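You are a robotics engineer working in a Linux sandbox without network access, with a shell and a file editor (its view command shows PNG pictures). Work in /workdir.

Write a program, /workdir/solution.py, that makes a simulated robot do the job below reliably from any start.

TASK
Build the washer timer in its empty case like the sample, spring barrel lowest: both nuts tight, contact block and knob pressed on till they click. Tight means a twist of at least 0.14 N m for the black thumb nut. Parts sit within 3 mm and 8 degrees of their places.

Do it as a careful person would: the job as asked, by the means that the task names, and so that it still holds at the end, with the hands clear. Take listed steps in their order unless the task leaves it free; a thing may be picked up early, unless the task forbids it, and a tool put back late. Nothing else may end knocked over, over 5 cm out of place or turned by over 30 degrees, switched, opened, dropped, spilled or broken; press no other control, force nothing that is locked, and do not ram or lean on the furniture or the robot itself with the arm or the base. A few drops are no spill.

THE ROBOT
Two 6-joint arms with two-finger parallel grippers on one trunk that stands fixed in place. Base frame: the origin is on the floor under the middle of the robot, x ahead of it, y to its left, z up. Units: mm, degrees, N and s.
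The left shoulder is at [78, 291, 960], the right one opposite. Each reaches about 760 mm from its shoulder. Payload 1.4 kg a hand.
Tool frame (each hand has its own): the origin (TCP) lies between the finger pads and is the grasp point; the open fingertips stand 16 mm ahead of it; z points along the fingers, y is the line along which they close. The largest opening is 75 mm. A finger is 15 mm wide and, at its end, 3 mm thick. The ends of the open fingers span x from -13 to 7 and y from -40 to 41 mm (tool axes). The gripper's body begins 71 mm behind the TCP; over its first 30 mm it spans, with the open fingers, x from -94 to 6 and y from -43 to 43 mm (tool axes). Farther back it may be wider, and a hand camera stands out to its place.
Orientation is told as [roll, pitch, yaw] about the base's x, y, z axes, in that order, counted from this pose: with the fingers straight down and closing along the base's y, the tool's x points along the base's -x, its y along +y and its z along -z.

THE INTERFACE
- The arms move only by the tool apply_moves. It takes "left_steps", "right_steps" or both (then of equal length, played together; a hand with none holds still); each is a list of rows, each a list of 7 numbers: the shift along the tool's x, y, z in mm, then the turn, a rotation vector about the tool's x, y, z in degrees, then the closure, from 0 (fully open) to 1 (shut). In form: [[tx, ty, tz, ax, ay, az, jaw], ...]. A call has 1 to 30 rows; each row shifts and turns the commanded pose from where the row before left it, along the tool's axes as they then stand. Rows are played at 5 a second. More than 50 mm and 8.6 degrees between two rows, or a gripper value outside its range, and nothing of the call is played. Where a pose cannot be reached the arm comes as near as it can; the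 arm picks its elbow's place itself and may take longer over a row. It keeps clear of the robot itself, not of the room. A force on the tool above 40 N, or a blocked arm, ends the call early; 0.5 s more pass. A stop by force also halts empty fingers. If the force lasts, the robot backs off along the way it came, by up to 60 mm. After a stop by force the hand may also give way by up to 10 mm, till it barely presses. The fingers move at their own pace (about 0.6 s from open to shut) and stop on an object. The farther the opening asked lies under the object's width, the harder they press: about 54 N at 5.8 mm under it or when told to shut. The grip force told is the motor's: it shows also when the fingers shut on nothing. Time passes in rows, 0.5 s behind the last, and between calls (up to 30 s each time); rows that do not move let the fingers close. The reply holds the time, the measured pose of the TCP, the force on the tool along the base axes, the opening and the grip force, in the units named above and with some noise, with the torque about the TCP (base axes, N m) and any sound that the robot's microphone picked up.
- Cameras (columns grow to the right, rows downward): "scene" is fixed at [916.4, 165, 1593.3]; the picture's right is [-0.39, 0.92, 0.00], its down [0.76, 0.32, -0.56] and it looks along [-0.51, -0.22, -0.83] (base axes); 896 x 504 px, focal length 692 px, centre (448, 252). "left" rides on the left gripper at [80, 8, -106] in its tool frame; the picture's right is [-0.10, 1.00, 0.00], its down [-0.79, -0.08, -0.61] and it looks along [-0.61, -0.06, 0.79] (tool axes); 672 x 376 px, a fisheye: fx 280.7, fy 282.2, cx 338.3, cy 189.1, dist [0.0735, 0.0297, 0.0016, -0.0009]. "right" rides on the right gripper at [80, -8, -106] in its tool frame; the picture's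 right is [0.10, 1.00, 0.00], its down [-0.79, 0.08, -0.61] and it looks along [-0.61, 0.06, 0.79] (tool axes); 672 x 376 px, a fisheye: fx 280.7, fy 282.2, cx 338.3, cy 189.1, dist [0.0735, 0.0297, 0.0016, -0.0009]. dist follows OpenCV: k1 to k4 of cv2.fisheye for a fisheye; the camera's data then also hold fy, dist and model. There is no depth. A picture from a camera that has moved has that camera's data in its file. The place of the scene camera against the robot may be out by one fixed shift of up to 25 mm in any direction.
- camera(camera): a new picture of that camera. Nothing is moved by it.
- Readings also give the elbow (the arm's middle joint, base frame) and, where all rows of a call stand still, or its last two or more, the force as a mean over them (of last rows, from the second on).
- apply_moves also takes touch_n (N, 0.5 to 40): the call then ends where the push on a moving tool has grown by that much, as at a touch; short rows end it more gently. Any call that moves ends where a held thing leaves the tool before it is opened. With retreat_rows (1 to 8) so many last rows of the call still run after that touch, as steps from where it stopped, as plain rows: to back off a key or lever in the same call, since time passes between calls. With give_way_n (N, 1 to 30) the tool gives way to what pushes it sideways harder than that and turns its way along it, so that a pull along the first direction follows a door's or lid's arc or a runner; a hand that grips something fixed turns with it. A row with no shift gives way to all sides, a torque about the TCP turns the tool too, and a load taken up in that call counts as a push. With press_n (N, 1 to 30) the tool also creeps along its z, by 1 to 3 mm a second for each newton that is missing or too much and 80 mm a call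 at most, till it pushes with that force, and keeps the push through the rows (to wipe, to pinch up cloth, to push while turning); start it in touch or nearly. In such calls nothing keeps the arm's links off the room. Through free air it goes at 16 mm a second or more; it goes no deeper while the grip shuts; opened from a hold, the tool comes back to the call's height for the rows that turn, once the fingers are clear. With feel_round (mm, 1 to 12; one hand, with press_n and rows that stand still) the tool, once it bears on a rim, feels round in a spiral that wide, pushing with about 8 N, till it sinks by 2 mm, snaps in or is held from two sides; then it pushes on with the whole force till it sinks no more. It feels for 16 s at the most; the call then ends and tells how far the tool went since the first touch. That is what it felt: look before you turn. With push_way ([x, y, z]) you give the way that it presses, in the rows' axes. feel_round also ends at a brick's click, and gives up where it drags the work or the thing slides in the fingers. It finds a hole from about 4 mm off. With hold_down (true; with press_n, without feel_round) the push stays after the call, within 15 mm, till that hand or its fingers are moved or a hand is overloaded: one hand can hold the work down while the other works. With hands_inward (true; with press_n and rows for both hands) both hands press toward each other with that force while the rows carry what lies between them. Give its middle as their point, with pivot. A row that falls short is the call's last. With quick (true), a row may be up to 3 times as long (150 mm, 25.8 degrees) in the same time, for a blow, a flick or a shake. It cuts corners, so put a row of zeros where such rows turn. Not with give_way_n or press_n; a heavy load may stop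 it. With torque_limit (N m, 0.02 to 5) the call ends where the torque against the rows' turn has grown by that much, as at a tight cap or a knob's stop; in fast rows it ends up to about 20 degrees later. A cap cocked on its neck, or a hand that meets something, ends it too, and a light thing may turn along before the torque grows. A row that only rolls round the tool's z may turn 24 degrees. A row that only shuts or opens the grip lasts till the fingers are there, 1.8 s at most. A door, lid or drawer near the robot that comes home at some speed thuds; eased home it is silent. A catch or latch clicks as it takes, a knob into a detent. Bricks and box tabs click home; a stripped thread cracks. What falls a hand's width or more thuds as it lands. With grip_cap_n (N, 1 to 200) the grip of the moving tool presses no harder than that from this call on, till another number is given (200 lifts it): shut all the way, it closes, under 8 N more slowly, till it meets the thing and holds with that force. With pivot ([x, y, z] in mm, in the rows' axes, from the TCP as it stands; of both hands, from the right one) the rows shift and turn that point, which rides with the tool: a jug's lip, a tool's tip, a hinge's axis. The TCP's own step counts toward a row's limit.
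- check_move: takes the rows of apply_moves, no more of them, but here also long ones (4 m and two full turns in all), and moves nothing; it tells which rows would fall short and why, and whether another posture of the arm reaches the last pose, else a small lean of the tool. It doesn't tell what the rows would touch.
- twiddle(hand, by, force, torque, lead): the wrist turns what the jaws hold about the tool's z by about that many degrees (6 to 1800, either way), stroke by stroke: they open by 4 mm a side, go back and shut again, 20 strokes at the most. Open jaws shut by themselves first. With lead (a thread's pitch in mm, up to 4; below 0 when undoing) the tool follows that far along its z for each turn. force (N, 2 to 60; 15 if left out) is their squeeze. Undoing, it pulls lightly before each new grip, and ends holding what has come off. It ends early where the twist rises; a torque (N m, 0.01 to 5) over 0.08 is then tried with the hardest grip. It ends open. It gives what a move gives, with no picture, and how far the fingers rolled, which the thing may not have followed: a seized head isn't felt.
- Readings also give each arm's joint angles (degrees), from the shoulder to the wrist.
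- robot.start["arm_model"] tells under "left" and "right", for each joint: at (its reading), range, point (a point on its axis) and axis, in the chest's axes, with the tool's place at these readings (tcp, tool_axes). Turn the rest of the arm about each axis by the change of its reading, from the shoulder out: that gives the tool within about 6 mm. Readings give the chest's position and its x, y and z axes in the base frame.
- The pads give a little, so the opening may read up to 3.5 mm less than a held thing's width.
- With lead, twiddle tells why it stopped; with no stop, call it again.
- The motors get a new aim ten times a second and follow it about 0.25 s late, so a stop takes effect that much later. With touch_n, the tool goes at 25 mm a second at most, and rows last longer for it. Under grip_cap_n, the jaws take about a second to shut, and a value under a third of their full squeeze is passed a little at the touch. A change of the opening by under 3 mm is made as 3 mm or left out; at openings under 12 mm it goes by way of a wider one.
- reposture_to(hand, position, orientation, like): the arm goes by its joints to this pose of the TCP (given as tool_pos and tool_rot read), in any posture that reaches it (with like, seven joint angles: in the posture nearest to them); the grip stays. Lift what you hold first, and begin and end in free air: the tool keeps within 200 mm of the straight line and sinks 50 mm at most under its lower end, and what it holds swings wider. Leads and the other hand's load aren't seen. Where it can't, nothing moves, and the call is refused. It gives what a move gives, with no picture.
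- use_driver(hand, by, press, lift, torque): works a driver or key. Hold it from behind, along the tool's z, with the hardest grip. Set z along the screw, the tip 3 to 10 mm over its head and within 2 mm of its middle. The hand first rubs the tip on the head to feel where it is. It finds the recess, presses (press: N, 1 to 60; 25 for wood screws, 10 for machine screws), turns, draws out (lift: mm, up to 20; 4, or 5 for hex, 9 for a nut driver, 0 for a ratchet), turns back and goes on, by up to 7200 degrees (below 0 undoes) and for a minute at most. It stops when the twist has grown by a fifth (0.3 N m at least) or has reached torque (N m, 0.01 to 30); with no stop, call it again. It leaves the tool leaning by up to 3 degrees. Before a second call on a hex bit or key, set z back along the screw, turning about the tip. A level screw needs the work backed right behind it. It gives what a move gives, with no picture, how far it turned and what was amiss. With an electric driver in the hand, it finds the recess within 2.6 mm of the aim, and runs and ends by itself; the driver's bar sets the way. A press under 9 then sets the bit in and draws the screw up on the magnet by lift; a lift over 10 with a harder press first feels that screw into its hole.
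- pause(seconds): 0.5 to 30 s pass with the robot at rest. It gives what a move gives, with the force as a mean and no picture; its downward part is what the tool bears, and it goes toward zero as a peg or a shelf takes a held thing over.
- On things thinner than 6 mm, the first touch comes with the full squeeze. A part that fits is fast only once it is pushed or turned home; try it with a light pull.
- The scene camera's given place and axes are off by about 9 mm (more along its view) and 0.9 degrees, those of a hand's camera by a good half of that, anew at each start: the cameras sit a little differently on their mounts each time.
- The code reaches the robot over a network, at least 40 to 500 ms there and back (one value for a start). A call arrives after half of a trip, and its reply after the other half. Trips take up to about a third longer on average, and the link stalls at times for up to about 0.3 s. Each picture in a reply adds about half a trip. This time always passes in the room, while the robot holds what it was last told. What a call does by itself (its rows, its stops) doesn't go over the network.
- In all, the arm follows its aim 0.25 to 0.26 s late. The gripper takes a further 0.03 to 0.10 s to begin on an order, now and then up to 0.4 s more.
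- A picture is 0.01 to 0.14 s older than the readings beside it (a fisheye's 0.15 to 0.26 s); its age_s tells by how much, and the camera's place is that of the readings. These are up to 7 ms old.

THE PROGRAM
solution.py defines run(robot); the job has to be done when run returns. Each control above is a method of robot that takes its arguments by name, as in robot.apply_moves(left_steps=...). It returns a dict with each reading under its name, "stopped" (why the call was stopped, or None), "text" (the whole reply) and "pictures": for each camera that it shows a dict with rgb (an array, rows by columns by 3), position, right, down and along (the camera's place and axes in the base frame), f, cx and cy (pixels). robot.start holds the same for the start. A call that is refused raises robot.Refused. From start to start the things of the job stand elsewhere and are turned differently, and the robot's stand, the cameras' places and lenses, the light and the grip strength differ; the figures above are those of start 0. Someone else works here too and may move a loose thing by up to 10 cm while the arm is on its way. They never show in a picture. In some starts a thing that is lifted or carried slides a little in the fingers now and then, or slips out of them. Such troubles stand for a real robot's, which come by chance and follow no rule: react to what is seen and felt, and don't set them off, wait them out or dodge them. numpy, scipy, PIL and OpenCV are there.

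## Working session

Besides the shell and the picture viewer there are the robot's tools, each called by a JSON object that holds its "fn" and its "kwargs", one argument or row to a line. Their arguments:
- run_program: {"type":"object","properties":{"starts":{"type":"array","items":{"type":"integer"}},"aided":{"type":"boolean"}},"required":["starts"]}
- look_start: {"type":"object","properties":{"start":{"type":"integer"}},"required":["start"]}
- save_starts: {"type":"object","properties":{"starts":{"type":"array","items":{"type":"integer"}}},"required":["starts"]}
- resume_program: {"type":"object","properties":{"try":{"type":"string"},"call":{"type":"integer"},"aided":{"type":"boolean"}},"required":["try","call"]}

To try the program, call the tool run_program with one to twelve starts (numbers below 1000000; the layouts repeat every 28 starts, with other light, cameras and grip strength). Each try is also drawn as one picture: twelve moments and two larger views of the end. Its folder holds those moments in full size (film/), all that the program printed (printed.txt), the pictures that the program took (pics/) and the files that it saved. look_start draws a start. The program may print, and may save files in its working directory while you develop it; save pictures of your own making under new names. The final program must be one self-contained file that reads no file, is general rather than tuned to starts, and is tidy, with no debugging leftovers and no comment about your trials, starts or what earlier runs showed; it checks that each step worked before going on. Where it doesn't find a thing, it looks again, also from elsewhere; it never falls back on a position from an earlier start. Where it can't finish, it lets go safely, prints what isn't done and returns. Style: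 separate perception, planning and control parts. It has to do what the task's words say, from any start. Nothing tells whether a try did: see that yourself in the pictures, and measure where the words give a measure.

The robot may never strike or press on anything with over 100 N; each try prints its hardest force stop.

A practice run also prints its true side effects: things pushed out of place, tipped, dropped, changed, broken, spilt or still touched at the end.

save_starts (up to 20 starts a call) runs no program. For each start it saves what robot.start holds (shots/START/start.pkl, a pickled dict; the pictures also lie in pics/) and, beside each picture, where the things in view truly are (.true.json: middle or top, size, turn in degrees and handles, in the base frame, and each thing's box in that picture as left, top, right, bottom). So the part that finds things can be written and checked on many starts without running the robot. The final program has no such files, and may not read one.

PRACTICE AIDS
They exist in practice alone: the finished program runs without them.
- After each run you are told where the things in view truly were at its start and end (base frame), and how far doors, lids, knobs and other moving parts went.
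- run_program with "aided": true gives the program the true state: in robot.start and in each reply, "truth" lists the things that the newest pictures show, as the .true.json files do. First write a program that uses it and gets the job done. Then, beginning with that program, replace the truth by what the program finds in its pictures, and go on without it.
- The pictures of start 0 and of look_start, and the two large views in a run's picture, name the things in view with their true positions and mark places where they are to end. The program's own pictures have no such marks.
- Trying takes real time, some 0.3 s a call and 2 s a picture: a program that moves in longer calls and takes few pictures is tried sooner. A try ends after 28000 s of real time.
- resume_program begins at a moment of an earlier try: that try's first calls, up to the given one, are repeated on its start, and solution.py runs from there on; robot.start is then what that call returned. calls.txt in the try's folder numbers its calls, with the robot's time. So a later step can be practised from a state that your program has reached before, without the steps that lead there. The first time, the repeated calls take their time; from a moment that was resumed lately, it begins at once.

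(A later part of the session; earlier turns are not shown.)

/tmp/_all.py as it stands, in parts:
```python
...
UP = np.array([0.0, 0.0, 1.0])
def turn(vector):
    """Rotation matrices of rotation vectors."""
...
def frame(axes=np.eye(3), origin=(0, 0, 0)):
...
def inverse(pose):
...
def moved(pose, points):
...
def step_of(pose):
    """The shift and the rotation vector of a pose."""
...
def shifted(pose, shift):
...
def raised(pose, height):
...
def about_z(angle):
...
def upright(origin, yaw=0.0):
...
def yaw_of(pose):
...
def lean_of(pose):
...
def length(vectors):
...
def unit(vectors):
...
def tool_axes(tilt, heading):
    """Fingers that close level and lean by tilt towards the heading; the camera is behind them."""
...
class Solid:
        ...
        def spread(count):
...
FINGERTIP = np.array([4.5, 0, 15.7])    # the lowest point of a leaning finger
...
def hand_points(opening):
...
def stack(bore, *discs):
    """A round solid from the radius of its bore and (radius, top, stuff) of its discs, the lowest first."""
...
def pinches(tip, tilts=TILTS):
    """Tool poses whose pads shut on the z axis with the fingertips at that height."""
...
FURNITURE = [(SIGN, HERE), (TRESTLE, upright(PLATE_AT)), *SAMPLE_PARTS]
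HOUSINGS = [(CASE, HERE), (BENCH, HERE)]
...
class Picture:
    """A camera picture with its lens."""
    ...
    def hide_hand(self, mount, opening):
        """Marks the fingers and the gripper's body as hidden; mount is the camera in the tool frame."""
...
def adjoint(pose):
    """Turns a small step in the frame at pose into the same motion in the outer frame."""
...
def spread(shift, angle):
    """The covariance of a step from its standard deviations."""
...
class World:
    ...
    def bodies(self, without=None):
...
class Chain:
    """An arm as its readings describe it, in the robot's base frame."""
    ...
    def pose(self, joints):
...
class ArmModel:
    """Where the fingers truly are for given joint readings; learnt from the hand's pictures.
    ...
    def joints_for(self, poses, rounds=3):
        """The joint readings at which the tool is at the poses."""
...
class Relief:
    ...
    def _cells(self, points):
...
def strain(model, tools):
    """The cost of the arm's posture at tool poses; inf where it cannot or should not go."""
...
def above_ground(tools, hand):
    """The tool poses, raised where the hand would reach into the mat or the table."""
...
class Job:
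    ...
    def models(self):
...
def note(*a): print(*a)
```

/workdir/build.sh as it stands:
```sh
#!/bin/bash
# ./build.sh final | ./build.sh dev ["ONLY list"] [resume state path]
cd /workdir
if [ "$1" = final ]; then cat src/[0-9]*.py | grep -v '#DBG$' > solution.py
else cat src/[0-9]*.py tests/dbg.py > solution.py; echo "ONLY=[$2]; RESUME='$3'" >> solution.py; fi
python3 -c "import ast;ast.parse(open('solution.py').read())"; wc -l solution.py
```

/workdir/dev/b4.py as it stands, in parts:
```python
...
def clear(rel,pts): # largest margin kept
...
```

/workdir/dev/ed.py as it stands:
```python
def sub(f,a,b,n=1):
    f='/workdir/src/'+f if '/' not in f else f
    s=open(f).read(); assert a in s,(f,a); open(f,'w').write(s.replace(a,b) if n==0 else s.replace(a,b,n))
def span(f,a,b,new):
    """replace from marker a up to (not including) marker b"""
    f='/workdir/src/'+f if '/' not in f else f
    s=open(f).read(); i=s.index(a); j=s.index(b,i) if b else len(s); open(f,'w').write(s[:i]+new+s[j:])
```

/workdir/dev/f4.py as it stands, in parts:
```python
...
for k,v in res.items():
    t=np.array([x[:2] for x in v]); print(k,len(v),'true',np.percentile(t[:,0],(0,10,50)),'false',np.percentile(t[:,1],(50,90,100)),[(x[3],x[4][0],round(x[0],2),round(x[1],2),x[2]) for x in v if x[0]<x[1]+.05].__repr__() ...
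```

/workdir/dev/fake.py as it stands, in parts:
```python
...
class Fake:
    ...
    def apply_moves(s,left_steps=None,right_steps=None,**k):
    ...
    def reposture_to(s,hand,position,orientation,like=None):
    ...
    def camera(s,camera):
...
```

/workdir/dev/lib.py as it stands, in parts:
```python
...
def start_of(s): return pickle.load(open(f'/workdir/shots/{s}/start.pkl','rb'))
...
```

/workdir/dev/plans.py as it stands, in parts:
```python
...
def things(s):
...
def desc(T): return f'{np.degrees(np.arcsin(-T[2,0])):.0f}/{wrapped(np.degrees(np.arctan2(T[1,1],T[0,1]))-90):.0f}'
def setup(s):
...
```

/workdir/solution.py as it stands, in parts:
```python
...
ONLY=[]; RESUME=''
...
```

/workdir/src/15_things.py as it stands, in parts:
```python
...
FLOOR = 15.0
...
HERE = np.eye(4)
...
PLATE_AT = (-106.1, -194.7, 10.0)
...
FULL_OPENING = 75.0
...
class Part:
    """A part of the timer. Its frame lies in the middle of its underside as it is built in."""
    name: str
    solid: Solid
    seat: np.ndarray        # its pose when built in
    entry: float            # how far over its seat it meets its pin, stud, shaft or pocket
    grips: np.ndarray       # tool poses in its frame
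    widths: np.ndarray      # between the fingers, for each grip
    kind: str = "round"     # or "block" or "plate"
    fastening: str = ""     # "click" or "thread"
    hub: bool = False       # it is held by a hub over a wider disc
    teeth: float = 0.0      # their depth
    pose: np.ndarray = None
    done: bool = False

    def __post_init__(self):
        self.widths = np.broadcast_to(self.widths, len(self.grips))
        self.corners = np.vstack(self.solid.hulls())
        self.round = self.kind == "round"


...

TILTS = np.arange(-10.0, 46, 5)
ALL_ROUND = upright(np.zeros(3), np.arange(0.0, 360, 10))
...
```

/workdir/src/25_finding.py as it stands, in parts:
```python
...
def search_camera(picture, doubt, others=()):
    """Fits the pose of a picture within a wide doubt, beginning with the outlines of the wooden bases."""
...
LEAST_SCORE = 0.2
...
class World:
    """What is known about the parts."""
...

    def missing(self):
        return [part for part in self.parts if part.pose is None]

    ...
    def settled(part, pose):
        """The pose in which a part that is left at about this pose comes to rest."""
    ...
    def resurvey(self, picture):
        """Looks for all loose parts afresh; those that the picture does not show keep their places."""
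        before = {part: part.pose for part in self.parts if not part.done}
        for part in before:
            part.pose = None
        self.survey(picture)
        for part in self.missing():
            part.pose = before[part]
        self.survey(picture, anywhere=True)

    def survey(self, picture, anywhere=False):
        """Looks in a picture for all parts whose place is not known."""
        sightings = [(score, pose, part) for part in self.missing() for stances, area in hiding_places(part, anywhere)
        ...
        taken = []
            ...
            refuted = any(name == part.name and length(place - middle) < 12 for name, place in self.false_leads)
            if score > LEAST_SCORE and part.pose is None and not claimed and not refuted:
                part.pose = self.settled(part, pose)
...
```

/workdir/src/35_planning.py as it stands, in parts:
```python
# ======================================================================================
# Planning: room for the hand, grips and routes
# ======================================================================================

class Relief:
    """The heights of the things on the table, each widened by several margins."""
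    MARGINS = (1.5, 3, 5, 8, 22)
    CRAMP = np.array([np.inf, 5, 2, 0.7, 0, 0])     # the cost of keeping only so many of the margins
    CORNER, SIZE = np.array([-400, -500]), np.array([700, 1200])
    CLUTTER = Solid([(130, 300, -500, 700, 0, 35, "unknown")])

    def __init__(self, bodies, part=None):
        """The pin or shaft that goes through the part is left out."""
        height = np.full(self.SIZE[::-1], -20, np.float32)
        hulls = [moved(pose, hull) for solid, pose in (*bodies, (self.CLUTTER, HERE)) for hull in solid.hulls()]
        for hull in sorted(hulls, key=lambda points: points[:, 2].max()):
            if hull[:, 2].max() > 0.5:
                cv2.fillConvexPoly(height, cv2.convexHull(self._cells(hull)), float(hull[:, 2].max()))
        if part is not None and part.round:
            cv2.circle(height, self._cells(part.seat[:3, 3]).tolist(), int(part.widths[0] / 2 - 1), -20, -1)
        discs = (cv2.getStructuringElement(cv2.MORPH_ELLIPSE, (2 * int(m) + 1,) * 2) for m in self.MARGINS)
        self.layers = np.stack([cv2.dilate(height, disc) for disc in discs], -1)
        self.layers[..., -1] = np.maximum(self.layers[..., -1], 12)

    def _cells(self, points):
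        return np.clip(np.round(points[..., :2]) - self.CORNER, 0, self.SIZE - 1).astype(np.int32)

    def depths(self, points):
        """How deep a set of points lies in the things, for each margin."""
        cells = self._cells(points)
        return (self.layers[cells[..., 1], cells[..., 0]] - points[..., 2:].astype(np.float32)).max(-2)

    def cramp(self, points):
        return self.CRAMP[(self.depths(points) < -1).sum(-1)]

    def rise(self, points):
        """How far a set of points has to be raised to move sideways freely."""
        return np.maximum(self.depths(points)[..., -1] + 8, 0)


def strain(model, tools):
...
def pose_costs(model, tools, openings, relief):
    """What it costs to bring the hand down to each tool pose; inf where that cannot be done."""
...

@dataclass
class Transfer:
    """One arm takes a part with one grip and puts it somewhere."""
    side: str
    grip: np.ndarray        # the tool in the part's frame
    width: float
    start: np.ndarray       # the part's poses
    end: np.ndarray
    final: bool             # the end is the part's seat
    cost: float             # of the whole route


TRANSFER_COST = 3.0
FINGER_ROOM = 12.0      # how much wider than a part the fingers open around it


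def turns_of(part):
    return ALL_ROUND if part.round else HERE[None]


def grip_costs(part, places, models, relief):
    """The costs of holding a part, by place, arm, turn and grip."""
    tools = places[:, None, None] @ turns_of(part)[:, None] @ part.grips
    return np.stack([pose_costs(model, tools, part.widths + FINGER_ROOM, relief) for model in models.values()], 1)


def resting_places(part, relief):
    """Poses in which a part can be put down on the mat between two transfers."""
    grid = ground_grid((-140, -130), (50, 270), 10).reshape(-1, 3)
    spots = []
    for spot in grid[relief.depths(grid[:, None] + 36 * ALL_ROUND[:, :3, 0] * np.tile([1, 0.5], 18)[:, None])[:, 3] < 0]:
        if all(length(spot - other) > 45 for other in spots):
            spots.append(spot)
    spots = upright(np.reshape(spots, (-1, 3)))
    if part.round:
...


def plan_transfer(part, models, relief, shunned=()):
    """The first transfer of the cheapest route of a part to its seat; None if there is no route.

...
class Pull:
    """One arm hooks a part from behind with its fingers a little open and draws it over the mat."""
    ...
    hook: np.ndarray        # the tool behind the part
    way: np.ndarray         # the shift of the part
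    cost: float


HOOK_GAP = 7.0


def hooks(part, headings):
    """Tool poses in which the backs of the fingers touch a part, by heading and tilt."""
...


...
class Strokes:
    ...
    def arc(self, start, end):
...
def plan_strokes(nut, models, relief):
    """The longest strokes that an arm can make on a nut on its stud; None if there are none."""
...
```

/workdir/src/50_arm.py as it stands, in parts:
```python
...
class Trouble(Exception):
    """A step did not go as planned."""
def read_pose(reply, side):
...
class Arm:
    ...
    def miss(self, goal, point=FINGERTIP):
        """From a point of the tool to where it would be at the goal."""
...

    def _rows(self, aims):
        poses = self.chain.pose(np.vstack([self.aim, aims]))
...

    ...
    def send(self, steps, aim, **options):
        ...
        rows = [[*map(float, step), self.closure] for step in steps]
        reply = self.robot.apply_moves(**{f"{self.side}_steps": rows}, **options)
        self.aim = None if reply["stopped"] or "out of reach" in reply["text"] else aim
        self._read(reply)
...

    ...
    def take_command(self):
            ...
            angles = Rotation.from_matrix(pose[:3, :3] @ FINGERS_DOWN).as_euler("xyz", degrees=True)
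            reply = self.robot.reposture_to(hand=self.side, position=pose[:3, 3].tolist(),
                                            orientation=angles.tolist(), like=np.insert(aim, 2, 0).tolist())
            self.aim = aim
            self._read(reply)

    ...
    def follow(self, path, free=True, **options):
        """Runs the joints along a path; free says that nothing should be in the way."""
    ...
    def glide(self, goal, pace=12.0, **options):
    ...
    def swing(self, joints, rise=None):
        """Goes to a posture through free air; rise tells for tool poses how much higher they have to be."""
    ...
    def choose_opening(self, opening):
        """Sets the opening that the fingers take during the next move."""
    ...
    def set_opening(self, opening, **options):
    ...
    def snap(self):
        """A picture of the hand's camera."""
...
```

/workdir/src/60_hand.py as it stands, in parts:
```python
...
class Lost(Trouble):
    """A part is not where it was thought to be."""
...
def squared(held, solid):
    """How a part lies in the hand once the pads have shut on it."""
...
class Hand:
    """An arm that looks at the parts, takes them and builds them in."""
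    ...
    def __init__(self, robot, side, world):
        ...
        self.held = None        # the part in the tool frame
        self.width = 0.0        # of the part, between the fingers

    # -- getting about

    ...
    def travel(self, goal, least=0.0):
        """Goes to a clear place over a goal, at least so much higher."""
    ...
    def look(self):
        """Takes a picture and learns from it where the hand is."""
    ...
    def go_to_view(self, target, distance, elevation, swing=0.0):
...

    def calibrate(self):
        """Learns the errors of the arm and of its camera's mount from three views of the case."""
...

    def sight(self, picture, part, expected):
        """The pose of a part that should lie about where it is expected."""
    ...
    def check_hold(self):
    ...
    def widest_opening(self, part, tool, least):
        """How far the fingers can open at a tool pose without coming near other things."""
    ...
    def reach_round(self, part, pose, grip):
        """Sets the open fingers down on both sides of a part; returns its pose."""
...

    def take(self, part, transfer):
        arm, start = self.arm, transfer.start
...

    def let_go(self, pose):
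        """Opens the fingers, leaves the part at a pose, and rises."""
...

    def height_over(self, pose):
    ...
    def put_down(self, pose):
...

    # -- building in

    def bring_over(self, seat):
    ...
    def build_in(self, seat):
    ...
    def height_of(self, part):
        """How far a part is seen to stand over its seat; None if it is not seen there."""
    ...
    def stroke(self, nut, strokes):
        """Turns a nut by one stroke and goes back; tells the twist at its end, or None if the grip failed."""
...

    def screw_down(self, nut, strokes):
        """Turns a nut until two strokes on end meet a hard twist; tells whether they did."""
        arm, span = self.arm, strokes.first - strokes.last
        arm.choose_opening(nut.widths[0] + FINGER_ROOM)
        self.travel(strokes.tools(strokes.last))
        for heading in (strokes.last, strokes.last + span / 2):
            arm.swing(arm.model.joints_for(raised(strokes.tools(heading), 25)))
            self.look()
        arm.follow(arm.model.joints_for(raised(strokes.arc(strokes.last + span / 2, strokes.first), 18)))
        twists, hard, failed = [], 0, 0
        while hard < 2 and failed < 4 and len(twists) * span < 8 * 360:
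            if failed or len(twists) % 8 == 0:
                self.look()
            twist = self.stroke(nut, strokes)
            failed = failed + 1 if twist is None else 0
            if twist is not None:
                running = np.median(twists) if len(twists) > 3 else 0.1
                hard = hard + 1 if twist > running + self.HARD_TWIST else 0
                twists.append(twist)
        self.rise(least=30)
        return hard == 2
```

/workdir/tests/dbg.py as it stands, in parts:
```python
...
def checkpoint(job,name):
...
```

```bash
cd /workdir/dev; python3 - <<'E'
from ed import *
span('35_planning.py','@dataclass\nclass Transfer:','def resting_places','''@dataclass
class Transfer:
    """One arm takes a part with one grip and puts it somewhere."""
    side: str
    grip: np.ndarray        # the tool in the part's frame
    width: float            # of the part, between the fingers
    room: float             # how much wider the fingers open around it
    start: np.ndarray       # the part's poses
    end: np.ndarray
    final: bool             # the end is the part's seat
    cost: float             # of the whole route


TRANSFER_COST = 3.0
FINGER_ROOM, LEAST_ROOM = 12.0, 4.5


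def turns_of(part, room):
    step = 360 if not part.round else 10 if room == FINGER_ROOM else 5
    return upright(np.zeros(3), np.arange(0.0, 360, step))


def grip_costs(part, places, models, relief, room=FINGER_ROOM):
    """The costs of holding a part, by place, arm, turn and grip."""
    tools = places[:, None, None] @ turns_of(part, room)[:, None] @ part.grips
    return np.stack([pose_costs(model, tools, part.widths + room, relief) for model in models.values()], 1)


def is_hemmed_in(part, models, relief):
    return grip_costs(part, part.pose[None], models, relief).min() > 7


''')
span('35_planning.py','def plan_transfer(','@dataclass\nclass Pull','''def plan_transfer(part, models, relief, shunned=(), room=FINGER_ROOM, aside=False):
    """The first transfer of the cheapest route of a part to its seat; None if there is no route.

    models holds the ArmModel of each side; shunned lists earlier transfers that went wrong; aside asks
    for a route by way of a resting place.
    """
    sides, turns = list(models), turns_of(part, room)
    places = np.array([part.pose, part.seat])
    costs = grip_costs(part, places, models, relief, room)
    if not np.isfinite(costs[0].min()):
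        return None
    if not part.round:
        square = np.abs(part.grips[:, :2, 1]).max(1) > 0.99
        awkward = (length(part.grips[:, :2, 3]) / 30) ** 2 + (part.kind == "block") * (part.grips[:, 2, 0] / 0.55) ** 4
        costs[1] += np.where(square, awkward, np.inf)
    for transfer in shunned:
        for place, failed in enumerate((transfer.start, transfer.end)):
            off = step_of(inverse(failed @ transfer.grip) @ places[place] @ turns[:, None] @ part.grips)
            costs[place, sides.index(transfer.side)] += 2 * np.exp(-(length(off) / 25) ** 2)
    if aside or costs.min(2).sum(0).min() > TRANSFER_COST + 2:
        rests = resting_places(part, relief)
        rests = rests[length(step_of(inverse(part.pose) @ rests)) > 15]
        places = np.concatenate([places, rests])
        costs = np.concatenate([costs, grip_costs(part, rests, models, relief, room)])

    best = costs.min(2)
    to_go = np.where(np.arange(len(places)) == 1, 0, np.inf)
    for _ in range(3):
        onward = (best + to_go[:, None, None]).min(0)
        to_go = np.minimum(to_go, (best + onward).min((1, 2)) + TRANSFER_COST)
    totals = best[0] + best + to_go[:, None, None] + TRANSFER_COST
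    totals[:1 + aside] = np.inf
    if not np.isfinite(totals.min()):
        return None
    place, side, grip = np.unravel_index(totals.argmin(), totals.shape)
    start, end = (places[k] @ turns[costs[k, side, :, grip].argmin()] for k in (0, place))
    return Transfer(sides[side], part.grips[grip], part.widths[grip], room, start, end, place == 1, totals.min())


''')
span('35_planning.py','def hooks(','@dataclass\nclass Strokes','''def hooks(part, bearing):
    """Tool poses in which the backs of the fingers can draw a part along a bearing, and how awkward each is."""
    grid = np.meshgrid(np.arange(15.0, 51, 5), np.arange(-20.0, 21, 10), (-8.0, 0, 8))
    tilt, skew, roll = (values.ravel() for values in grid)
    corners = moved(part.pose, part.corners)
    tip = np.array([*corners.mean(0)[:2], corners[:, 2].min() + 1.5])
    facing = about_z(bearing + 180 + skew)
    forward = facing[:, :, 0]
    beyond = ((forward + np.outer(np.tan(np.radians(tilt)), UP)) @ (corners - tip).T).max(1)
    axes = facing @ turn(np.outer(roll, (1, 0, 0))) @ tool_axes(tilt, 0.0)
    return frame(axes, tip + beyond[:, None] * forward - axes @ FINGERTIP), (skew / 20) ** 2 + (roll / 12) ** 2


def plan_pull(part, models, relief, later):
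    """The cheapest pull that brings a part to where a hand can take it among the later things, or None."""
    middle = moved(part.pose, part.solid.middle)
    core = middle + 0.7 * (moved(part.pose, part.solid.points) - middle)
    opening = 0.7 * length(part.corners[:, :2]).max()
    stations, pulls = np.arange(-HOOK_GAP, 190, 9), []
    for bearing in np.arange(0.0, 360, 10):
        ways = stations[:, None] * about_z(bearing)[:, 0]
        ways = ways[:1 + np.cumprod(relief.depths(core + ways[1:, None])[:, 0] < 0).sum()]
        tools, awkward = hooks(part, bearing)
        tools = shifted(tools, ways[:, None])
        for side, model in models.items():
            usable = np.isfinite(pose_costs(model, tools[0], opening, relief))
            if len(ways) > 4 and usable.any():
                costs = np.maximum.accumulate(pose_costs(model, tools[:, usable], opening, relief)) + awkward[usable]
                pulls += [Pull(side, opening, tools[0, usable][costs[k].argmin()], ways[k],
                               costs[k].min() + stations[k] / 80) for k in range(4, len(ways), 3)]
    pulls = sorted((pull for pull in pulls if np.isfinite(pull.cost)), key=lambda pull: pull.cost)[:40]
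    for pull in pulls:
        pull.cost += grip_costs(part, shifted(part.pose, pull.way)[None], models, later).min()
    return min((pull for pull in pulls if np.isfinite(pull.cost)), key=lambda pull: pull.cost, default=None)


def plan_move(part, models, relief, shunned, later=None):
    """The next Transfer or Pull for a part, or None; with the relief of later things it is only moved clear."""
    aside = later is not None
    transfer = plan_transfer(part, models, relief, shunned, FINGER_ROOM, aside)
    if transfer is None or is_hemmed_in(part, models, relief):
        pull = plan_pull(part, models, relief, later or relief) if len(shunned) % 3 < 2 else None
        return pull or transfer or plan_transfer(part, models, relief, shunned, LEAST_ROOM, aside)
    return transfer


''')
E
cat > b2.py <<'E'
exec(open('plans.py').read().split("if __name__")[0])
def show(u): return None if u is None else ('PULL',u.side,desc(u.hook),round(float(np.degrees(np.arcsin(u.hook[2,1])))),u.way.round(),round(u.cost,1)) if isinstance(u,Pull) else (u.side,u.room,desc(u.start@u.grip),desc(u.end@u.grip),'seat' if u.final else u.end[:2,3],round(u.cost,1))
def do(p,u):
    p.pose=shifted(p.pose,u.way) if isinstance(u,Pull) else u.end if abs(lean_of(u.end)-12)>1 else upright(u.end[:3,3]*(1,1,0),yaw_of(u.end))
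def sim(s,only=range(11),W=None,models=None):
    if W is None: W,models,stand=setup(s)
    out=[]; t0=time.time(); ok=True
    for k,p in enumerate(W.parts):
        if p.kind=='plate':
            for j in range(k+1,11):
                q=W.parts[j]
                later=Relief(HOUSINGS+FURNITURE+[(r.solid,r.seat) for r in W.parts[:j]]+[(r.solid,r.pose) for r in W.parts[j+1:]],q)
                for it in range(3):
                    if not is_hemmed_in(q,models,later): break
                    u=plan_move(q,models,Relief(W.bodies(q),q),[],later); out.append(('early',q.name,q.pose[:2,3].round(),show(u)))
                    if u is None: break
                    do(q,u)
        if k in only:
          for it in range(5):
            u=plan_move(p,models,Relief(W.bodies(p),p),[])
            if u is None or isinstance(u,Pull) or u.room<12 or u.cost>15: out.append((p.name,p.pose[:2,3].round(),show(u)))
            if u is None: ok=False; break
            do(p,u)
            if getattr(u,'final',0): break
        p.pose=p.seat
    print(s,'OK' if ok else 'FAIL',f'{time.time()-t0:.0f}s',*out,sep='\n    ' if out else ' ',flush=True)
if __name__=='__main__':
    for s in map(int,sys.argv[1:]): sim(s,(0,1,2,3,4,5,8,9,10))
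E
(python3 b2.py $(seq 0 13) > /tmp/o1 & python3 b2.py $(seq 14 27) > /tmp/o2; wait); cat /tmp/o1 /tmp/o2 | sed 's/np.float64//g; s/array//g'
```

```text
0 OK 3s
1 OK 3s
2 OK 3s
3 OK 3s
4
    FAIL
    3s
    ('early', 'thumb nut', ([-13., -99.]), None)
    ('thumb nut', ([-13., -99.]), None)
5
    OK
    4s
    ('switch cam', ([-41., -97.]), ('PULL', 'right', '49/0', -8, ([-83.,   0.,   0.]), (8.7)))
6
    OK
    4s
    ('early', 'thumb nut', ([69., 25.]), ('PULL', 'left', '35/-80', 0, ([ 0., 83.,  0.]), (2.9)))
7 OK 3s
8 OK 5s
9 OK 3s
10 OK 3s
11 OK 3s
12 OK 3s
13 OK 3s
14
    FAIL
    3s
    ('early', 'thumb nut', ([ 72., -74.]), None)
    ('thumb nut', ([ 72., -74.]), None)
15 OK 3s
16 OK 4s
17 OK 4s
18 OK 3s
19 OK 3s
20
    OK
    4s
    ('early', 'thumb nut', ([-30., -91.]), ('PULL', 'right', '35/-10', 0, ([-56.,   0.,   0.]), (2.7)))
21
    OK
    4s
    ('early', 'thumb nut', ([ 10., -94.]), ('right', 12.0, '20/-98', '20/20', ([-40., 180.]), (8.4)))
22 OK 3s
23 OK 3s
24 OK 3s
25 OK 3s
26 OK 4s
27 OK 3s
```

```bash
cd /workdir/dev; cat > b5.py <<'E'
exec(open('b2.py').read().split("if __name__")[0])
W,models,stand=setup(4); p=W.parts[9]
for q in W.parts[:7]: q.pose=q.seat
rel=Relief(W.bodies(p),p); m=models['right']
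for h in (-15,-10,-5,0):
  for tip in (3,4.5,6):
    T=upright(p.pose[:3,3],h)@pinches(tip,np.array([40,45,47.5,50])); pts=moved(T,hand_points(24.5))
    print(h,tip,'elbow',m.joints_for(T)[:,2].round(),'depth',rel.depths(pts)[:,0].round(1),pose_costs(m,T,24.5,rel))
W,models,stand=setup(14); p=W.parts[9]
for q in W.parts[:7]: q.pose=q.seat
rel=Relief(W.bodies(p),p); m=models['left']
for b in (60,70,80,90):
    T,aw=hooks(p,b); ways=np.arange(-7,190,9)[:,None]*about_z(b)[:,0]; T=shifted(T,ways[:,None])
    c=pose_costs(m,T,7.,rel); ok=np.isfinite(c[0]); print(b,ok.sum())
    for i in np.flatnonzero(ok): print('  ',desc(T[0,i]),c[:,i].round())
    j=m.joints_for(T[0])[:,2]; print('  elbow',np.sort(j)[-5:].round(),[desc(T[0,i]) for i in np.argsort(j)[-5:]])
    print('  grip',grip_costs(p,shifted(p.pose,ways),models,rel).min((1,2,3)).round())
E
python3 b5.py
```

```text
Traceback (most recent call last):
  File "/workdir/dev/b5.py", line 1, in <module>
    exec(open('b2.py').read().split("if __name__")[0])
    ~~~~^^^^^^^^^^^^^^^^^^^^^^^^^^^^^^^^^^^^^^^^^^^^^^
  File "<string>", line 1
    exec(open('plans.py').read().split("
                                       ^
SyntaxError: unterminated string literal (detected at line 1)
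```

```bash
cd /workdir/dev; sed -i '1s/.*/from plans import */' b2.py; sed -i '1s/.*/from b2 import */' b5.py; python3 b5.py
```

```text
-15 3 elbow [19. 34. 43. 50.] depth [2.9 3.6 3.9 4.3] [inf inf inf inf]
-15 4.5 elbow [19. 34. 43. 50.] depth [1.4 2.1 2.4 2.8] [inf inf inf inf]
-15 6 elbow [19. 34. 43. 50.] depth [-0.1  0.6  0.9  1.3] [inf inf inf inf]
-10 3 elbow [19. 33. 42. 49.] depth [0.6 1.4 1.9 2.4] [inf inf inf inf]
-10 4.5 elbow [19. 33. 42. 49.] depth [-0.9 -0.1  0.4  0.9] [inf inf inf inf]
-10 6 elbow [19. 33. 42. 49.] depth [-2.4 -1.6 -1.1 -0.6] [ inf  inf 8.51  inf]
-5 3 elbow [19. 30. 40. 48.] depth [-1.7 -0.7 -0.1  0.4] [inf inf inf inf]
-5 4.5 elbow [19. 30. 40. 48.] depth [-3.2 -2.2 -1.6 -1.1] [  inf   inf  9.39 10.06]
-5 6 elbow [19. 30. 40. 48.] depth [-4.7 -3.7 -3.1 -2.6] [ inf  inf 9.09 9.57]
0 3 elbow [19. 24. 37. 45.] depth [-4.  -2.8 -2.2 -1.5] [  inf   inf 10.86 10.62]
0 4.5 elbow [19. 24. 37. 45.] depth [-5.5 -4.3 -3.7 -3. ] [  inf   inf 10.51 10.34]
0 6 elbow [19. 24. 37. 45.] depth [-7.  -5.8 -5.2 -4.5] [  inf   inf 10.2   9.85]
60 0
  elbow [20. 20. 20. 20. 28.] ['45/-100', '44/-100', '49/-100', '50/-100', '49/-100']
  grip [inf inf inf  4.  2.  1.  1.  2.  3.  6. inf inf inf inf inf inf inf inf inf inf inf inf]
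70 0
  elbow [20. 20. 20. 26. 37.] ['45/-90', '50/-90', '49/-90', '49/-100', '49/-90']
  grip [inf inf inf  9.  5.  2.  1.  1.  1.  1.  1.  1.  1.  2.  2.  3.  7. inf inf inf inf inf]
80 0
  elbow [20. 23. 31. 36. 41.] ['45/-80', '49/-100', '50/-80', '49/-90', '49/-80']
  grip [inf inf inf inf inf  7.  4.  2.  2.  1.  1.  1.  1.  0.  0.  0.  0.  0.  0.  0.  0.  0.]
90 0
  elbow [31. 36. 36. 40. 40.] ['49/-70', '49/-90', '50/-70', '49/-80', '49/-70']
  grip [inf inf inf inf inf inf inf  8.  7.  6.  4.  4.  3.  3.  2.  1.  1.  0.  0.  0.  0.  0.]
```

```bash
cd /workdir/dev; cat > b6.py <<'E'
from b2 import *
W,models,stand=setup(14); p=W.parts[9]
for q in W.parts[:7]: q.pose=q.seat
rel=Relief(W.bodies(p),p); m=models['left']
for b in (70,80,90):
    T,aw=hooks(p,b); T=shifted(T,-7*about_z(b)[:,0]); j=m.joints_for(T)
    for i in np.flatnonzero(j[:,2]>25):
        hand=hand_points(7.); low=above_ground(T[i],hand); pts=moved(low,hand); c=rel._cells(pts); d=rel.layers[c[:,1],c[:,0],0]-pts[:,2]
        print(b,desc(T[i]),'roll',round(T[i][2,1],2),'elbow',j[i,2].round(),'raise',(low-T[i])[2,3].round(1),'depth',rel.depths(pts).round(),'at',pts[d.argmax()].round(),hand[d.argmax()].round(),strain(m,T[i]))
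E
python3 b6.py
```

```text
70 49/-100 roll 0.14 elbow 26.0 raise 2.2 depth [-6. -4. -3. -1. 22.] at [ 56. -79.  18.] [  6. -11. -12.] inf
70 49/-90 roll 0.14 elbow 37.0 raise 2.2 depth [12. 12. 15. 17. 19.] at [49. 37.  7.] [ 90. -20. -96.] 1.2398683458403694
80 49/-90 roll 0.14 elbow 36.0 raise 2.2 depth [ 9. 12. 12. 15. 19.] at [57. 36.  3.] [ 94. -14. -92.] 1.4536282183672393
80 50/-80 roll 0.0 elbow 31.0 raise 2.2 depth [19. 19. 19. 19. 39.] at [49. 42.  1.] [101.   0. -95.] 2.9984250116781124
80 49/-80 roll 0.14 elbow 41.0 raise 2.2 depth [15. 19. 19. 22. 42.] at [43. 33.  0.] [ 96.  -8. -90.] 0.5735607840454741
90 49/-90 roll 0.14 elbow 36.0 raise 2.2 depth [ 8.  9. 12. 15. 19.] at [56. 42.  4.] [ 96. -16. -98.] 1.649818068861345
90 50/-80 roll 0.0 elbow 30.0 raise 2.2 depth [18. 19. 19. 19. 39.] at [44. 33.  2.] [ 96.  -8. -90.] 3.3866339124964946
90 49/-80 roll 0.14 elbow 40.0 raise 2.2 depth [19. 19. 19. 22. 42.] at [44. 33.  0.] [ 96.  -8. -90.] 0.6745688176372902
90 49/-70 roll -0.14 elbow 31.0 raise 0.0 depth [34. 39. 43. 45. 67.] at [20. 32.  2.] [100. -10. -96.] 2.9024298233808885
90 50/-70 roll 0.0 elbow 36.0 raise 0.0 depth [41. 41. 45. 47. 68.] at [13. 23.  8.] [ 90. -20. -96.] 1.3489260616069918
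90 49/-70 roll 0.14 elbow 40.0 raise 2.2 depth [42. 42. 45. 47. 67.] at [13. 23.  7.] [ 90. -20. -96.] 0.6272890866361014
```

```bash
cd /workdir/dev; python3 - <<'E'
from ed import *
sub('35_planning.py','np.arange(-20.0, 21, 10), (-8.0, 0, 8))','np.arange(-20.0, 21, 10), np.arange(-16.0, 17, 8))')
sub('35_planning.py','corners[:, 2].min() + 1.5])','0.7 * corners[:, 2].min() + 0.3 * corners[:, 2].max()])')
sub('35_planning.py','HOOK_GAP = 7.0','HOOK_GAP = 6.0')
sub('35_planning.py','for bearing in np.arange(0.0, 360, 10):\n        ways','for bearing in np.arange(0.0, 360, 5):\n        ways')
sub('15_things.py','TILTS = np.arange(-10.0, 46, 5)','TILTS = np.arange(-10.0, 51, 5)')
E
(python3 b2.py 4 5 6 > /tmp/o1 & python3 b2.py 14 20 21 > /tmp/o2; wait); cat /tmp/o1 /tmp/o2 | sed 's/np.float64//g; s/array//g'; python3 plans.py 0,4,5,6,7,8,9,10 0 5 9 19
```

```text
4
    OK
    3s
    ('early', 'thumb nut', ([-13., -99.]), ('PULL', 'left', '49/-25', -8, ([-84.,   7.,   0.]), (15.7)))
5
    OK
    5s
    ('switch cam', ([-41., -97.]), ('PULL', 'right', '49/-5', -8, ([-57.,   5.,   0.]), (8.3)))
6
    OK
    6s
    ('early', 'thumb nut', ([69., 25.]), ('PULL', 'left', '40/-80', 0, ([ 0., 84.,  0.]), (3.3)))
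14
    OK
    4s
    ('early', 'thumb nut', ([ 72., -74.]), ('PULL', 'left', '43/-95', 16, ([ 12., 137.,   0.]), (8.6)))
20
    OK
    6s
    ('early', 'thumb nut', ([-30., -91.]), ('PULL', 'right', '35/-20', 0, ([-57.,   0.,   0.]), (3.4)))
21
    OK
    4s
    ('early', 'thumb nut', ([ 10., -94.]), ('right', 12.0, '20/-98', '20/20', ([-40., 180.]), (8.4)))
0 13s sprin(-33,354) R4[30/18>30/-20] | brass(-77,86) R4[30/-9>30/-20] | switc(-121,177) R4[30/2>30/-10] | conta(65,244) L14[10/-24>10/-110] L11[-30/-20>48/-80] R4[20/-80>20/0] | top p(-106,-195) R10[25/-75>25/-55]y64 L5[35/-70>35/-90]y26 | thumb(-121,-4) R5[35/-23>35/-20] ~r50:100 | thumb(-54,-102) R6[35/-69>35/-10] ~l40:110 | knob(-13,170) R4[30/-4>30/-40]
5 6s sprin(-74,386) L4[30/-110>30/-80] | brass(-4,191) L4[30/-56>30/-70] | switc(-41,-97) NONE | conta(-142,173) L14[40/-46>-38/-160] R7[40/20>40/0] | top p(-106,-195) R14[45/-75>45/-15]y67 L5[35/-30>35/-90]y6 | thumb(-70,206) L8[45/-65>45/-70] ~l50:40 | thumb(-122,246) L4[25/-72>25/-60] ~l35:120 | knob(-72,333) L4[30/-15>30/-70]
9 6s sprin(-54,343) L3[15/-152>15/-70] | brass(6,116) L3[15/-62>15/-70] | switc(6,283) L3[15/-52>15/-70] | conta(-135,215) L10[-30/-159>48/-80] L3[10/-80>10/0] | top p(-106,-195) R8[25/-86>25/10]y64 L3[20/10>20/-90]y3 | thumb(-16,235) L5[35/-59>35/-70] ~l45:100 | thumb(33,175) L3[10/-54>10/-70] ~l10:180 | knob(-81,177) L3[15/-69>15/-70]
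19 8s sprin(-59,114) R3[10/44>10/20] | brass(59,285) L4[25/-16>25/-50] | switc(-43,-98) R4[10/100>10/20] | conta(-123,-41) R10[-30/-85>48/40] R3[10/40>10/0] | top p(-106,-195) R3[10/90>10/90]y-2 | thumb(-123,25) R3[10/37>10/20] ~r10:180 | thumb(-159,129) R3[15/49>15/30] ~r20:150 | knob(-121,351) L4[25/-6>25/-40]
```

```bash
cd /workdir/dev; python3 - <<'E'
from ed import *
span('35_planning.py','def plan_move(','@dataclass\nclass Strokes','''def plan_move(part, models, relief, failed, later=None):
    """The next Transfer or Pull for a part, or None; given the relief of later things, it is only moved clear."""
    shunned, aside = [move for move in failed if isinstance(move, Transfer)], later is not None
    transfer = plan_transfer(part, models, relief, shunned, FINGER_ROOM, aside)
    if transfer is not None and len(failed) < 4 and not is_hemmed_in(part, models, relief):
        return transfer
    transfer = transfer or plan_transfer(part, models, relief, shunned, LEAST_ROOM, aside)
    pull = plan_pull(part, models, relief, later or relief) if part.pose[2, 3] < 7 else None
    moves = sorted(filter(None, (transfer, pull)), key=lambda move: move.cost)
    return moves[len(failed) // 2 % len(moves)] if moves else None


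''')
sub('35_planning.py','costs[k].min() + stations[k] / 80)','costs[k].min() + stations[k] / 80 + 2.5 * TRANSFER_COST)')
sub('35_planning.py','''    way: np.ndarray         # the shift of the part
    cost: float
''','''    way: np.ndarray         # the shift of the part
    cost: float             # with the transfer that follows
''')

span('60_hand.py','    def take(self','    def let_go','''    def approach(self, part, expected, tool, opening):
        """Sets the fingers down at a tool pose that is planned for the expected pose of a part; returns its pose."""
        self.arm.choose_opening(opening)
        self.travel(tool, least=50)
        return self.reach_round(part, self.sight(self.look(), part, expected), inverse(expected) @ tool)

    def take(self, part, transfer):
        arm, opening = self.arm, transfer.width + transfer.room
        tool = above_ground(transfer.start @ transfer.grip, hand_points(opening))
        opening = opening if part.hub else self.widest_opening(part, tool, opening)
        pose = self.approach(part, transfer.start, tool, opening)
        self.held = squared(inverse(arm.tool) @ pose, part.solid)
        self.part, self.width, self.origin = part, transfer.width, transfer.start
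        arm.set_opening(0)
        note("  shut", arm.opening, arm.reply[arm.side + "_grasp_force"])  #DBG
        self.check_hold()
        self.rise(least=25)

    def pull(self, part, pull):
        arm, expected = self.arm, part.pose
        hook = above_ground(pull.hook, hand_points(pull.opening))
        start = self.approach(part, expected, hook, pull.opening)
        goal = shifted(hook, (start - expected)[:3, 3] * (1, 1, 0) + pull.way + HOOK_GAP * unit(pull.way))
        arm.glide(goal, pace=6, free=False)
        note("  pulled", arm.miss(goal))  #DBG
        part.pose = self.world.settled(part, shifted(start, pull.way))
        self.rise(least=50)
        self.sight(self.look(), part, part.pose)
        part.pose = self.world.settled(part, part.pose)

''')
sub('60_hand.py','''        self.width = 0.0        # of the part, between the fingers
''','''        self.width = 0.0        # of the part, between the fingers
        self.origin = None      # the pose in which the part was taken
''')
sub('60_hand.py','''    # -- building in
''','''    def release(self):
        """Puts back what the hand still holds, and gets clear of the things."""
        if self.part is not None:
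            try:
                self.check_hold()
                self.put_down(self.origin)
            except Lost:
                self.let_go(None)
        self.rise(least=25)

    def set_down_here(self):
        """Lowers what the hand holds until it touches something, and lets it go."""
        if self.part is not None:
            self.arm.glide(raised(self.arm.tool, -self.height_over(HERE)), pace=5, free=False, touch_n=10)
            self.let_go(None)

    # -- building in
''')
span('60_hand.py','    def screw_down(',None,'''    def screw_down(self, nut, strokes):
        """Turns a nut until it lies on the plate and the fingers slip on it at their hardest grip."""
        arm, span = self.arm, strokes.first - strokes.last
        arm.choose_opening(nut.widths[0] + FINGER_ROOM)
        self.travel(strokes.tools(strokes.last))
        for heading in (strokes.last, strokes.last + span / 2):
            arm.swing(arm.model.joints_for(raised(strokes.tools(heading), 25)))
            self.look()
        arm.follow(arm.model.joints_for(raised(strokes.arc(strokes.last + span / 2, strokes.first), 18)))
        twists, hard, failed, down_at = [], 0, 0, np.inf
        while failed < 5 and len(twists) * span < 11 * 360:
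            if hard > 1 or failed or len(twists) % 5 == 0:
                height = self.height_of(nut)
                down_at = min(down_at, len(twists)) if height is not None and height < 1.1 else np.inf
                if down_at <= len(twists) - (0 if hard > 1 else 2.5 * 360 / span):
                    return self.rise(least=30)
            twist = self.stroke(nut, strokes)
            failed = failed + 1 if twist is None else 0
            if twist is not None:
                running = np.median(twists) if len(twists) > 3 else 0.1
                hard = hard + 1 if twist > running + self.HARD_TWIST else 0
                twists.append(twist)
        raise Trouble("the thumb nut does not get tight")
''')
sub('50_arm.py','''        reply = self.robot.apply_moves(**{f"{self.side}_steps": rows}, **options)
''','''        reply = self._ask("apply_moves", **{f"{self.side}_steps": rows}, **options)
''')
sub('50_arm.py','''            reply = self.robot.reposture_to(hand=self.side, position=pose[:3, 3].tolist(),
                                            orientation=angles.tolist(), like=np.insert(aim, 2, 0).tolist())
''','''            reply = self._ask("reposture_to", hand=self.side, position=pose[:3, 3].tolist(),
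                              orientation=angles.tolist(), like=np.insert(aim, 2, 0).tolist())
''')
sub('50_arm.py','''    def _rows(self''','''    def _ask(self, control, **arguments):
        try:
            return getattr(self.robot, control)(**arguments)
        except self.robot.Refused as refusal:
            raise Trouble(f"the {self.side} arm refuses: {refusal}") from refusal

    def _rows(self''')
sub('15_things.py','''    done: bool = False
''','''    mounted: bool = False   # it sits on its pin, stud or shaft or in its pocket
    done: bool = False
''')
sub('25_finding.py','for part in self.parts if not part.done}','for part in self.parts if not part.mounted}')
sub('25_finding.py','''            if score > LEAST_SCORE and part.pose is None and not claimed and not refuted:''','''            unlikely = part.kind == "plate" and length(pose[:2, 3] - PLATE_AT[:2]) > 45
            if score > LEAST_SCORE * (1 + unlikely / 2) and part.pose is None and not claimed and not refuted:''')
sub('25_finding.py','''    def missing(self):''','''    def bodies_before(self, part):
        """All but the part, as it will be when the parts before it are built in."""
        turn_of = self.parts.index(part)
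        waiting = [(p.solid, p.pose) for p in self.parts[turn_of + 1:] if p.pose is not None]
        return HOUSINGS + FURNITURE + [(p.solid, p.seat) for p in self.parts[:turn_of]] + waiting

    def missing(self):''')
open('/workdir/src/70_job.py','w').write('''# ======================================================================================
# The job
# ======================================================================================

class Job:
    """Decides what is done next, and by which hand."""
    LOOKOUTS = ((-60, 150, 0), (-60, -100, 0), (-60, 330, 0), (0, 0, FLOOR), (40, 150, 0))

    def __init__(self, robot):
        self.robot, self.world = robot, World()
        self.hands = {side: Hand(robot, side, self.world) for side in ("left", "right")}
        self.scene_pose = None

    # -- the hands

    def models(self):
        return {side: hand.arm.model for side, hand in self.hands.items()}

    def park(self, but=None):
        for hand in self.hands.values():
            if hand is not but:
                hand.park()

    def ready(self, side):
        """The hand of that side, calibrated, with the other one out of its way."""
        hand = self.hands[side]
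        self.park(but=hand)
        if not hand.calibrated:
            hand.calibrate()
        return hand

    def nearest_hand(self, point):
        return self.ready(min(self.hands, key=lambda side: length(self.models()[side].shoulder_at - point)))

    def persist(self, attempts, step, *arguments):
        """Repeats a step until it tells that it is through."""
        for _ in range(attempts):
            try:
                for hand in self.hands.values():
                    if hand.part is not None:
                        hand.release()
                if step(*arguments):
                    return True
            except Trouble as trouble:
                print(trouble)
        return False

    def wind_up(self):
        """Leaves the hands empty and clear of the work."""
        for hand in self.hands.values():
            for step in [hand.release, hand.set_down_here] * (hand.part is not None) + [hand.park] * 2:
                try:
                    step()
                except Trouble as trouble:
                    print(trouble)

    # -- finding things

    def scene_picture(self):
        self.park()
        picture = Picture(self.robot.camera(camera="scene")["pictures"]["scene"])
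        picture.pose = self.scene_pose
        return picture

    def overviews(self):
        """Pictures of the whole table: the scene camera's, then those of the hands."""
        yield self.scene_picture()
        for hand in self.hands.values():
            self.park(but=hand)
            yield hand.overview()

    def find_case(self):
        """Finds the case and the parts, and tells the arms where they stand."""
        for picture in self.overviews():
            stand = find_case(picture)
            picture.pose = stand @ picture.told
            to_camera = adjoint(inverse(picture.pose))
            fit = search_camera(picture, to_camera @ spread((4, 4, 20), (1, 1, 1.5)) @ to_camera.T, FURNITURE)
            if fit.support > 0.45:
                picture.pose = fit.pose
                from_hand = picture.fisheye is not None
                self.scene_pose = stand @ self.scene_picture().told if from_hand else fit.pose
                for hand in self.hands.values():
                    hand.arm.model = ArmModel(hand.arm.chain, stand)
                self.world.survey(picture)
                note("survey", *(f"{p.name[:5]}" + ("?" if p.pose is None else f"{p.pose[:2, 3].round()}{p.score:.2f}") for p in self.world.parts))  #DBG
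                return True
        return False

    def search(self, part):
        """Looks for a part with the scene camera and then with the hands."""
        self.world.resurvey(self.scene_picture())
        for target in np.array(self.LOOKOUTS):
            if part.pose is None:
                hand = self.nearest_hand(target)
                hand.go_to_view(target, 260, 62)
                self.world.survey(hand.look(), anywhere=True)
        note("search", *(f"{p.name[:5]}" + ("?" if p.pose is None else f"{p.pose[:3, 3].round()}") for p in self.world.parts if not p.mounted))  #DBG
        if part.pose is None:
            self.world.false_leads.clear()
            raise Lost(f"the {part.name} is nowhere to be seen")

    def check_seat(self, hand, part):
        """Looks if a part sits where it belongs; one that does not gets the pose in which it is seen."""
        height = hand.height_of(part)
        if height is None:
            hand.go_to_view(part.seat[:3, 3], 170, 55)
            height = hand.height_of(part)
        part.pose = None if height is None else raised(part.seat, max(height, 0))
        part.mounted = height is not None and height < (7 if part.fastening == "thread" else 2.2)
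        part.mounted &= part.fastening != "click" or hand.arm.clicked

    # -- moving the parts

    def plan(self, part, failed, later=None):
        """The next move for a part, planned for calibrated arms."""
        if part.pose is None:
            self.search(part)
        while True:
            move = plan_move(part, self.models(), Relief(self.world.bodies(part), part), failed, later)
            fresh = [side for side in ([move.side] if move else self.hands) if not self.hands[side].calibrated]
            if fresh:
                self.ready(fresh[0])
            elif move:
                return move
            else:
                self.world.false_leads.append((part.name, moved(part.pose, part.solid.middle)))
                part.pose = None
                raise Trouble(f"no hand can take the {part.name}")

    def make_move(self, part, move, failed):
        """Carries out a pull or a transfer; one that goes wrong is added to the failed ones."""
        hand, at_seat = self.ready(move.side), False
        if isinstance(move, Pull): note(f"== {part.name} PULL {move.side} {move.cost:.0f}", part.pose[:3, 3], desc(move.hook), move.way)  #DBG
        else: note(f"== {part.name} {move.side} {move.cost:.0f}", move.start[:3, 3], desc(move.start @ move.grip), move.end[:3, 3], desc(move.end @ move.grip), move.room)  #DBG
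        try:
            if isinstance(move, Pull):
                failed.append(move)
                hand.pull(part, move)
            elif move.final:
                hand.take(part, move)
                hand.bring_over(move.end)
                at_seat = True
                hand.build_in(move.end)
            else:
                hand.take(part, move)
                hand.put_down(move.end)
        except Trouble as trouble:
            print(trouble)
            at_seat &= isinstance(trouble, Lost) or hand.part is None
            if isinstance(trouble, Lost):
                part.pose = None
            elif not isinstance(trouble, Moved) and isinstance(move, Transfer):
                failed.append(move)
            hand.release()
        if at_seat:
            self.check_seat(hand, part)

    def move_clear(self, part, failed):
        """Moves a loose part that the parts before it would hem in; tells whether it is clear."""
        later = Relief(self.world.bodies_before(part), part)
        if part.pose is not None and not is_hemmed_in(part, self.models(), later):
            return True
        self.make_move(part, self.plan(part, failed, later), failed)
        return False

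    def tighten(self, nut):
        strokes = plan_strokes(nut, self.models(), Relief(self.world.bodies(nut), nut))
        if strokes is None:
            raise Trouble("no hand can turn the thumb nut")
        hand = self.ready(strokes.side)
        note("strokes", strokes.side, desc(strokes.grip), strokes.first, strokes.last)  #DBG
        try:
            hand.screw_down(nut, strokes)
        except Trouble:
            hand.release()
            self.check_seat(hand, nut)
            raise
        nut.pose = nut.seat

    def advance(self, part, failed):
        """Takes a part one move further; tells whether it is built in for good."""
        if not part.mounted:
            self.make_move(part, self.plan(part, failed), failed)
        if part.mounted and part.fastening == "thread":
            self.tighten(part)
        return part.mounted

    def build(self):
        if self.scene_pose is None:  #DBG
          pass  #DBG
        if self.scene_pose is None and not self.persist(2, self.find_case):
            return
        for number, part in enumerate(self.world.parts):
            if part.done or ONLY and not any(name in part.name for name in ONLY): continue  #DBG
            checkpoint(self, part.name)  #DBG
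            if part.kind == "plate":
                for waiting in self.world.parts[number + 1:]:
                    self.persist(7, self.move_clear, waiting, [])
            part.done = self.persist(14, self.advance, part, [])
            if not part.done:
                return


def run(robot):
    job = Job(robot)
    job.build()
    job.wind_up()
    undone = [part.name for part in job.world.parts if not part.done]
    print("not done: " + ", ".join(undone) if undone else "the timer is built")
'''.replace('''        if self.scene_pose is None:  #DBG
          pass  #DBG
''',''))
sub('60_hand.py','''    def calibrate(self):''','''    def overview(self):
        """A picture of the table from high up."""
        self.arm.choose_opening(FULL_OPENING)
        self.arm.swing(self.ALOFT * (self.inward, 1, 1, 1, 1, 1))
        picture = self.arm.snap()
        picture.hide_hand(self.arm.mount, picture.opening)
        return picture

    def calibrate(self):''')
E
cat > c1.py <<'E'
from b2 import *
S=start_of(0)
for h in ('left','right'):
    ch=Chain(S['arm_model'][h],np.array([0,0,960.])); 
    for j in (ch.at,[-55.0, -5, 95, 70, 90, 0],[15,0,70,50,90,0],[20,-5,65,60,90,0],[20,-5,65,75,90,0]):
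        T=ch.pose(np.array(j,float)); m=inverse(read_pose(S,h))@Picture(S['pictures'][h]).told; C=T@m
        print(h,j,T[:3,3].round(),desc(T),'cam',C[:3,3].round(),'hits',(C[:3,3]+C[:3,2]*(738-C[2,3])/C[2,2]).round())
E
python3 c1.py
```

```text
left [27.51  9.28 94.48 76.16 89.16 26.75] [294. 153. 980.] -0/-1 cam [ 216.  163. 1087.] hits [481. 129. 738.]
left [-55.0, -5, 95, 70, 90, 0] [ 222.  532. 1042.] 20/55 cam [ 152.  446. 1115.] hits [526. 907. 738.]
left [15, 0, 70, 50, 90, 0] [ 462.  192. 1206.] 60/-15 cam [ 337.  234. 1190.] hits [-2904.  1313.   738.]
left [20, -5, 65, 60, 90, 0] [ 403.  175. 1239.] 60/-20 cam [ 283.  227. 1224.] hits [-3083.  1685.   738.]
left [20, -5, 65, 75, 90, 0] [ 359.  191. 1196.] 45/-20 cam [ 239.  243. 1215.] hits [ 3597. -1212.   738.]
right [28.11 10.08 93.5  76.15 89.34 27.29] [ 297. -148.  980.] -0/1 cam [ 218. -159. 1087.] hits [ 486. -124.  738.]
right [-55.0, -5, 95, 70, 90, 0] [ 222. -532. 1042.] 20/-55 cam [ 151. -445. 1115.] hits [ 527. -908.  738.]
right [15, 0, 70, 50, 90, 0] [ 462. -192. 1206.] 60/15 cam [ 336. -235. 1190.] hits [-2879. -1312.   738.]
right [20, -5, 65, 60, 90, 0] [ 403. -175. 1239.] 60/20 cam [ 282. -228. 1224.] hits [-3056. -1682.   738.]
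right [20, -5, 65, 75, 90, 0] [ 359. -191. 1196.] 45/20 cam [ 238. -244. 1215.] hits [3620. 1228.  738.]
```

```bash
cd /workdir/dev; python3 - <<'E'
from ed import *
sub('60_hand.py','self.arm.swing(self.ALOFT * (self.inward, 1, 1, 1, 1, 1))','self.arm.swing(self.arm.chain.at)')
sub('60_hand.py','"""A picture of the table from high up."""','"""A picture of the table from the posture in which the arm began."""')
E
cat > c2.py <<'E'
from b2 import *
for s in map(int,sys.argv[1:]):
    S=start_of(s); W,models,true=setup(s); out=[]
    for h in ('left','right'):
        p=Picture(S['pictures'][h]); m=inverse(read_pose(S,h))@p.told; p.hide_hand(m,75)
        stand=find_case(p); p.pose=stand@p.told; tc=adjoint(inverse(p.pose))
        fit=search_camera(p,tc@spread((4,4,20),(1,1,1.5))@tc.T,FURNITURE)
        out.append(f'{h} {fit.support:.2f}/{fit.count} err {step_of(true@inverse(stand))[[0,1,5]].round()}')
    print(s,*out,flush=True)
E
(python3 c2.py 0 2 4 6 8 10 > /tmp/o1 & python3 c2.py 13 15 17 19 21 23 > /tmp/o2; wait); cat /tmp/o1 /tmp/o2; cd ..; ./build.sh dev; python3 -m pyflakes solution.py 2>/dev/null | head
```

```text
0 left 0.80/219 err [-13.  22.  -3.] right 0.91/298 err [16. 16.  0.]
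2 left 0.89/439 err [-9. 10.  0.] right 0.85/508 err [-20. -46.   0.]
4 left 0.87/498 err [-14. -14.  -3.] right 0.63/318 err [11.  6.  3.]
6 left 0.48/159 err [ -9. -14.  -3.] right 0.36/488 err [ 2. 87.  0.]
8 left 0.85/1004 err [-0. 22. -3.] right 0.84/823 err [ -0. -10.  -6.]
10 left 0.60/574 err [-17. -21.  -3.] right 0.89/657 err [-20. -12.  -6.]
13 left 0.47/289 err [-12.   1.   0.] right 0.82/576 err [-9. -2. -6.]
15 left 0.72/674 err [-12.  58.   0.] right 0.89/798 err [ 8.  6. -3.]
17 left 0.85/689 err [12. 30.  0.] right 0.86/901 err [-16.  -6.  -3.]
19 left 0.69/665 err [ 20. -30.   0.] right 0.86/912 err [-24. -22.  -3.]
21 left 0.00/0 err [ 290. -510. -150.] right 0.90/1223 err [-14.   6.   0.]
23 left 0.87/1099 err [ -4. -38.   0.] right 0.91/916 err [ 12. -18.   0.]
2250 solution.py
```

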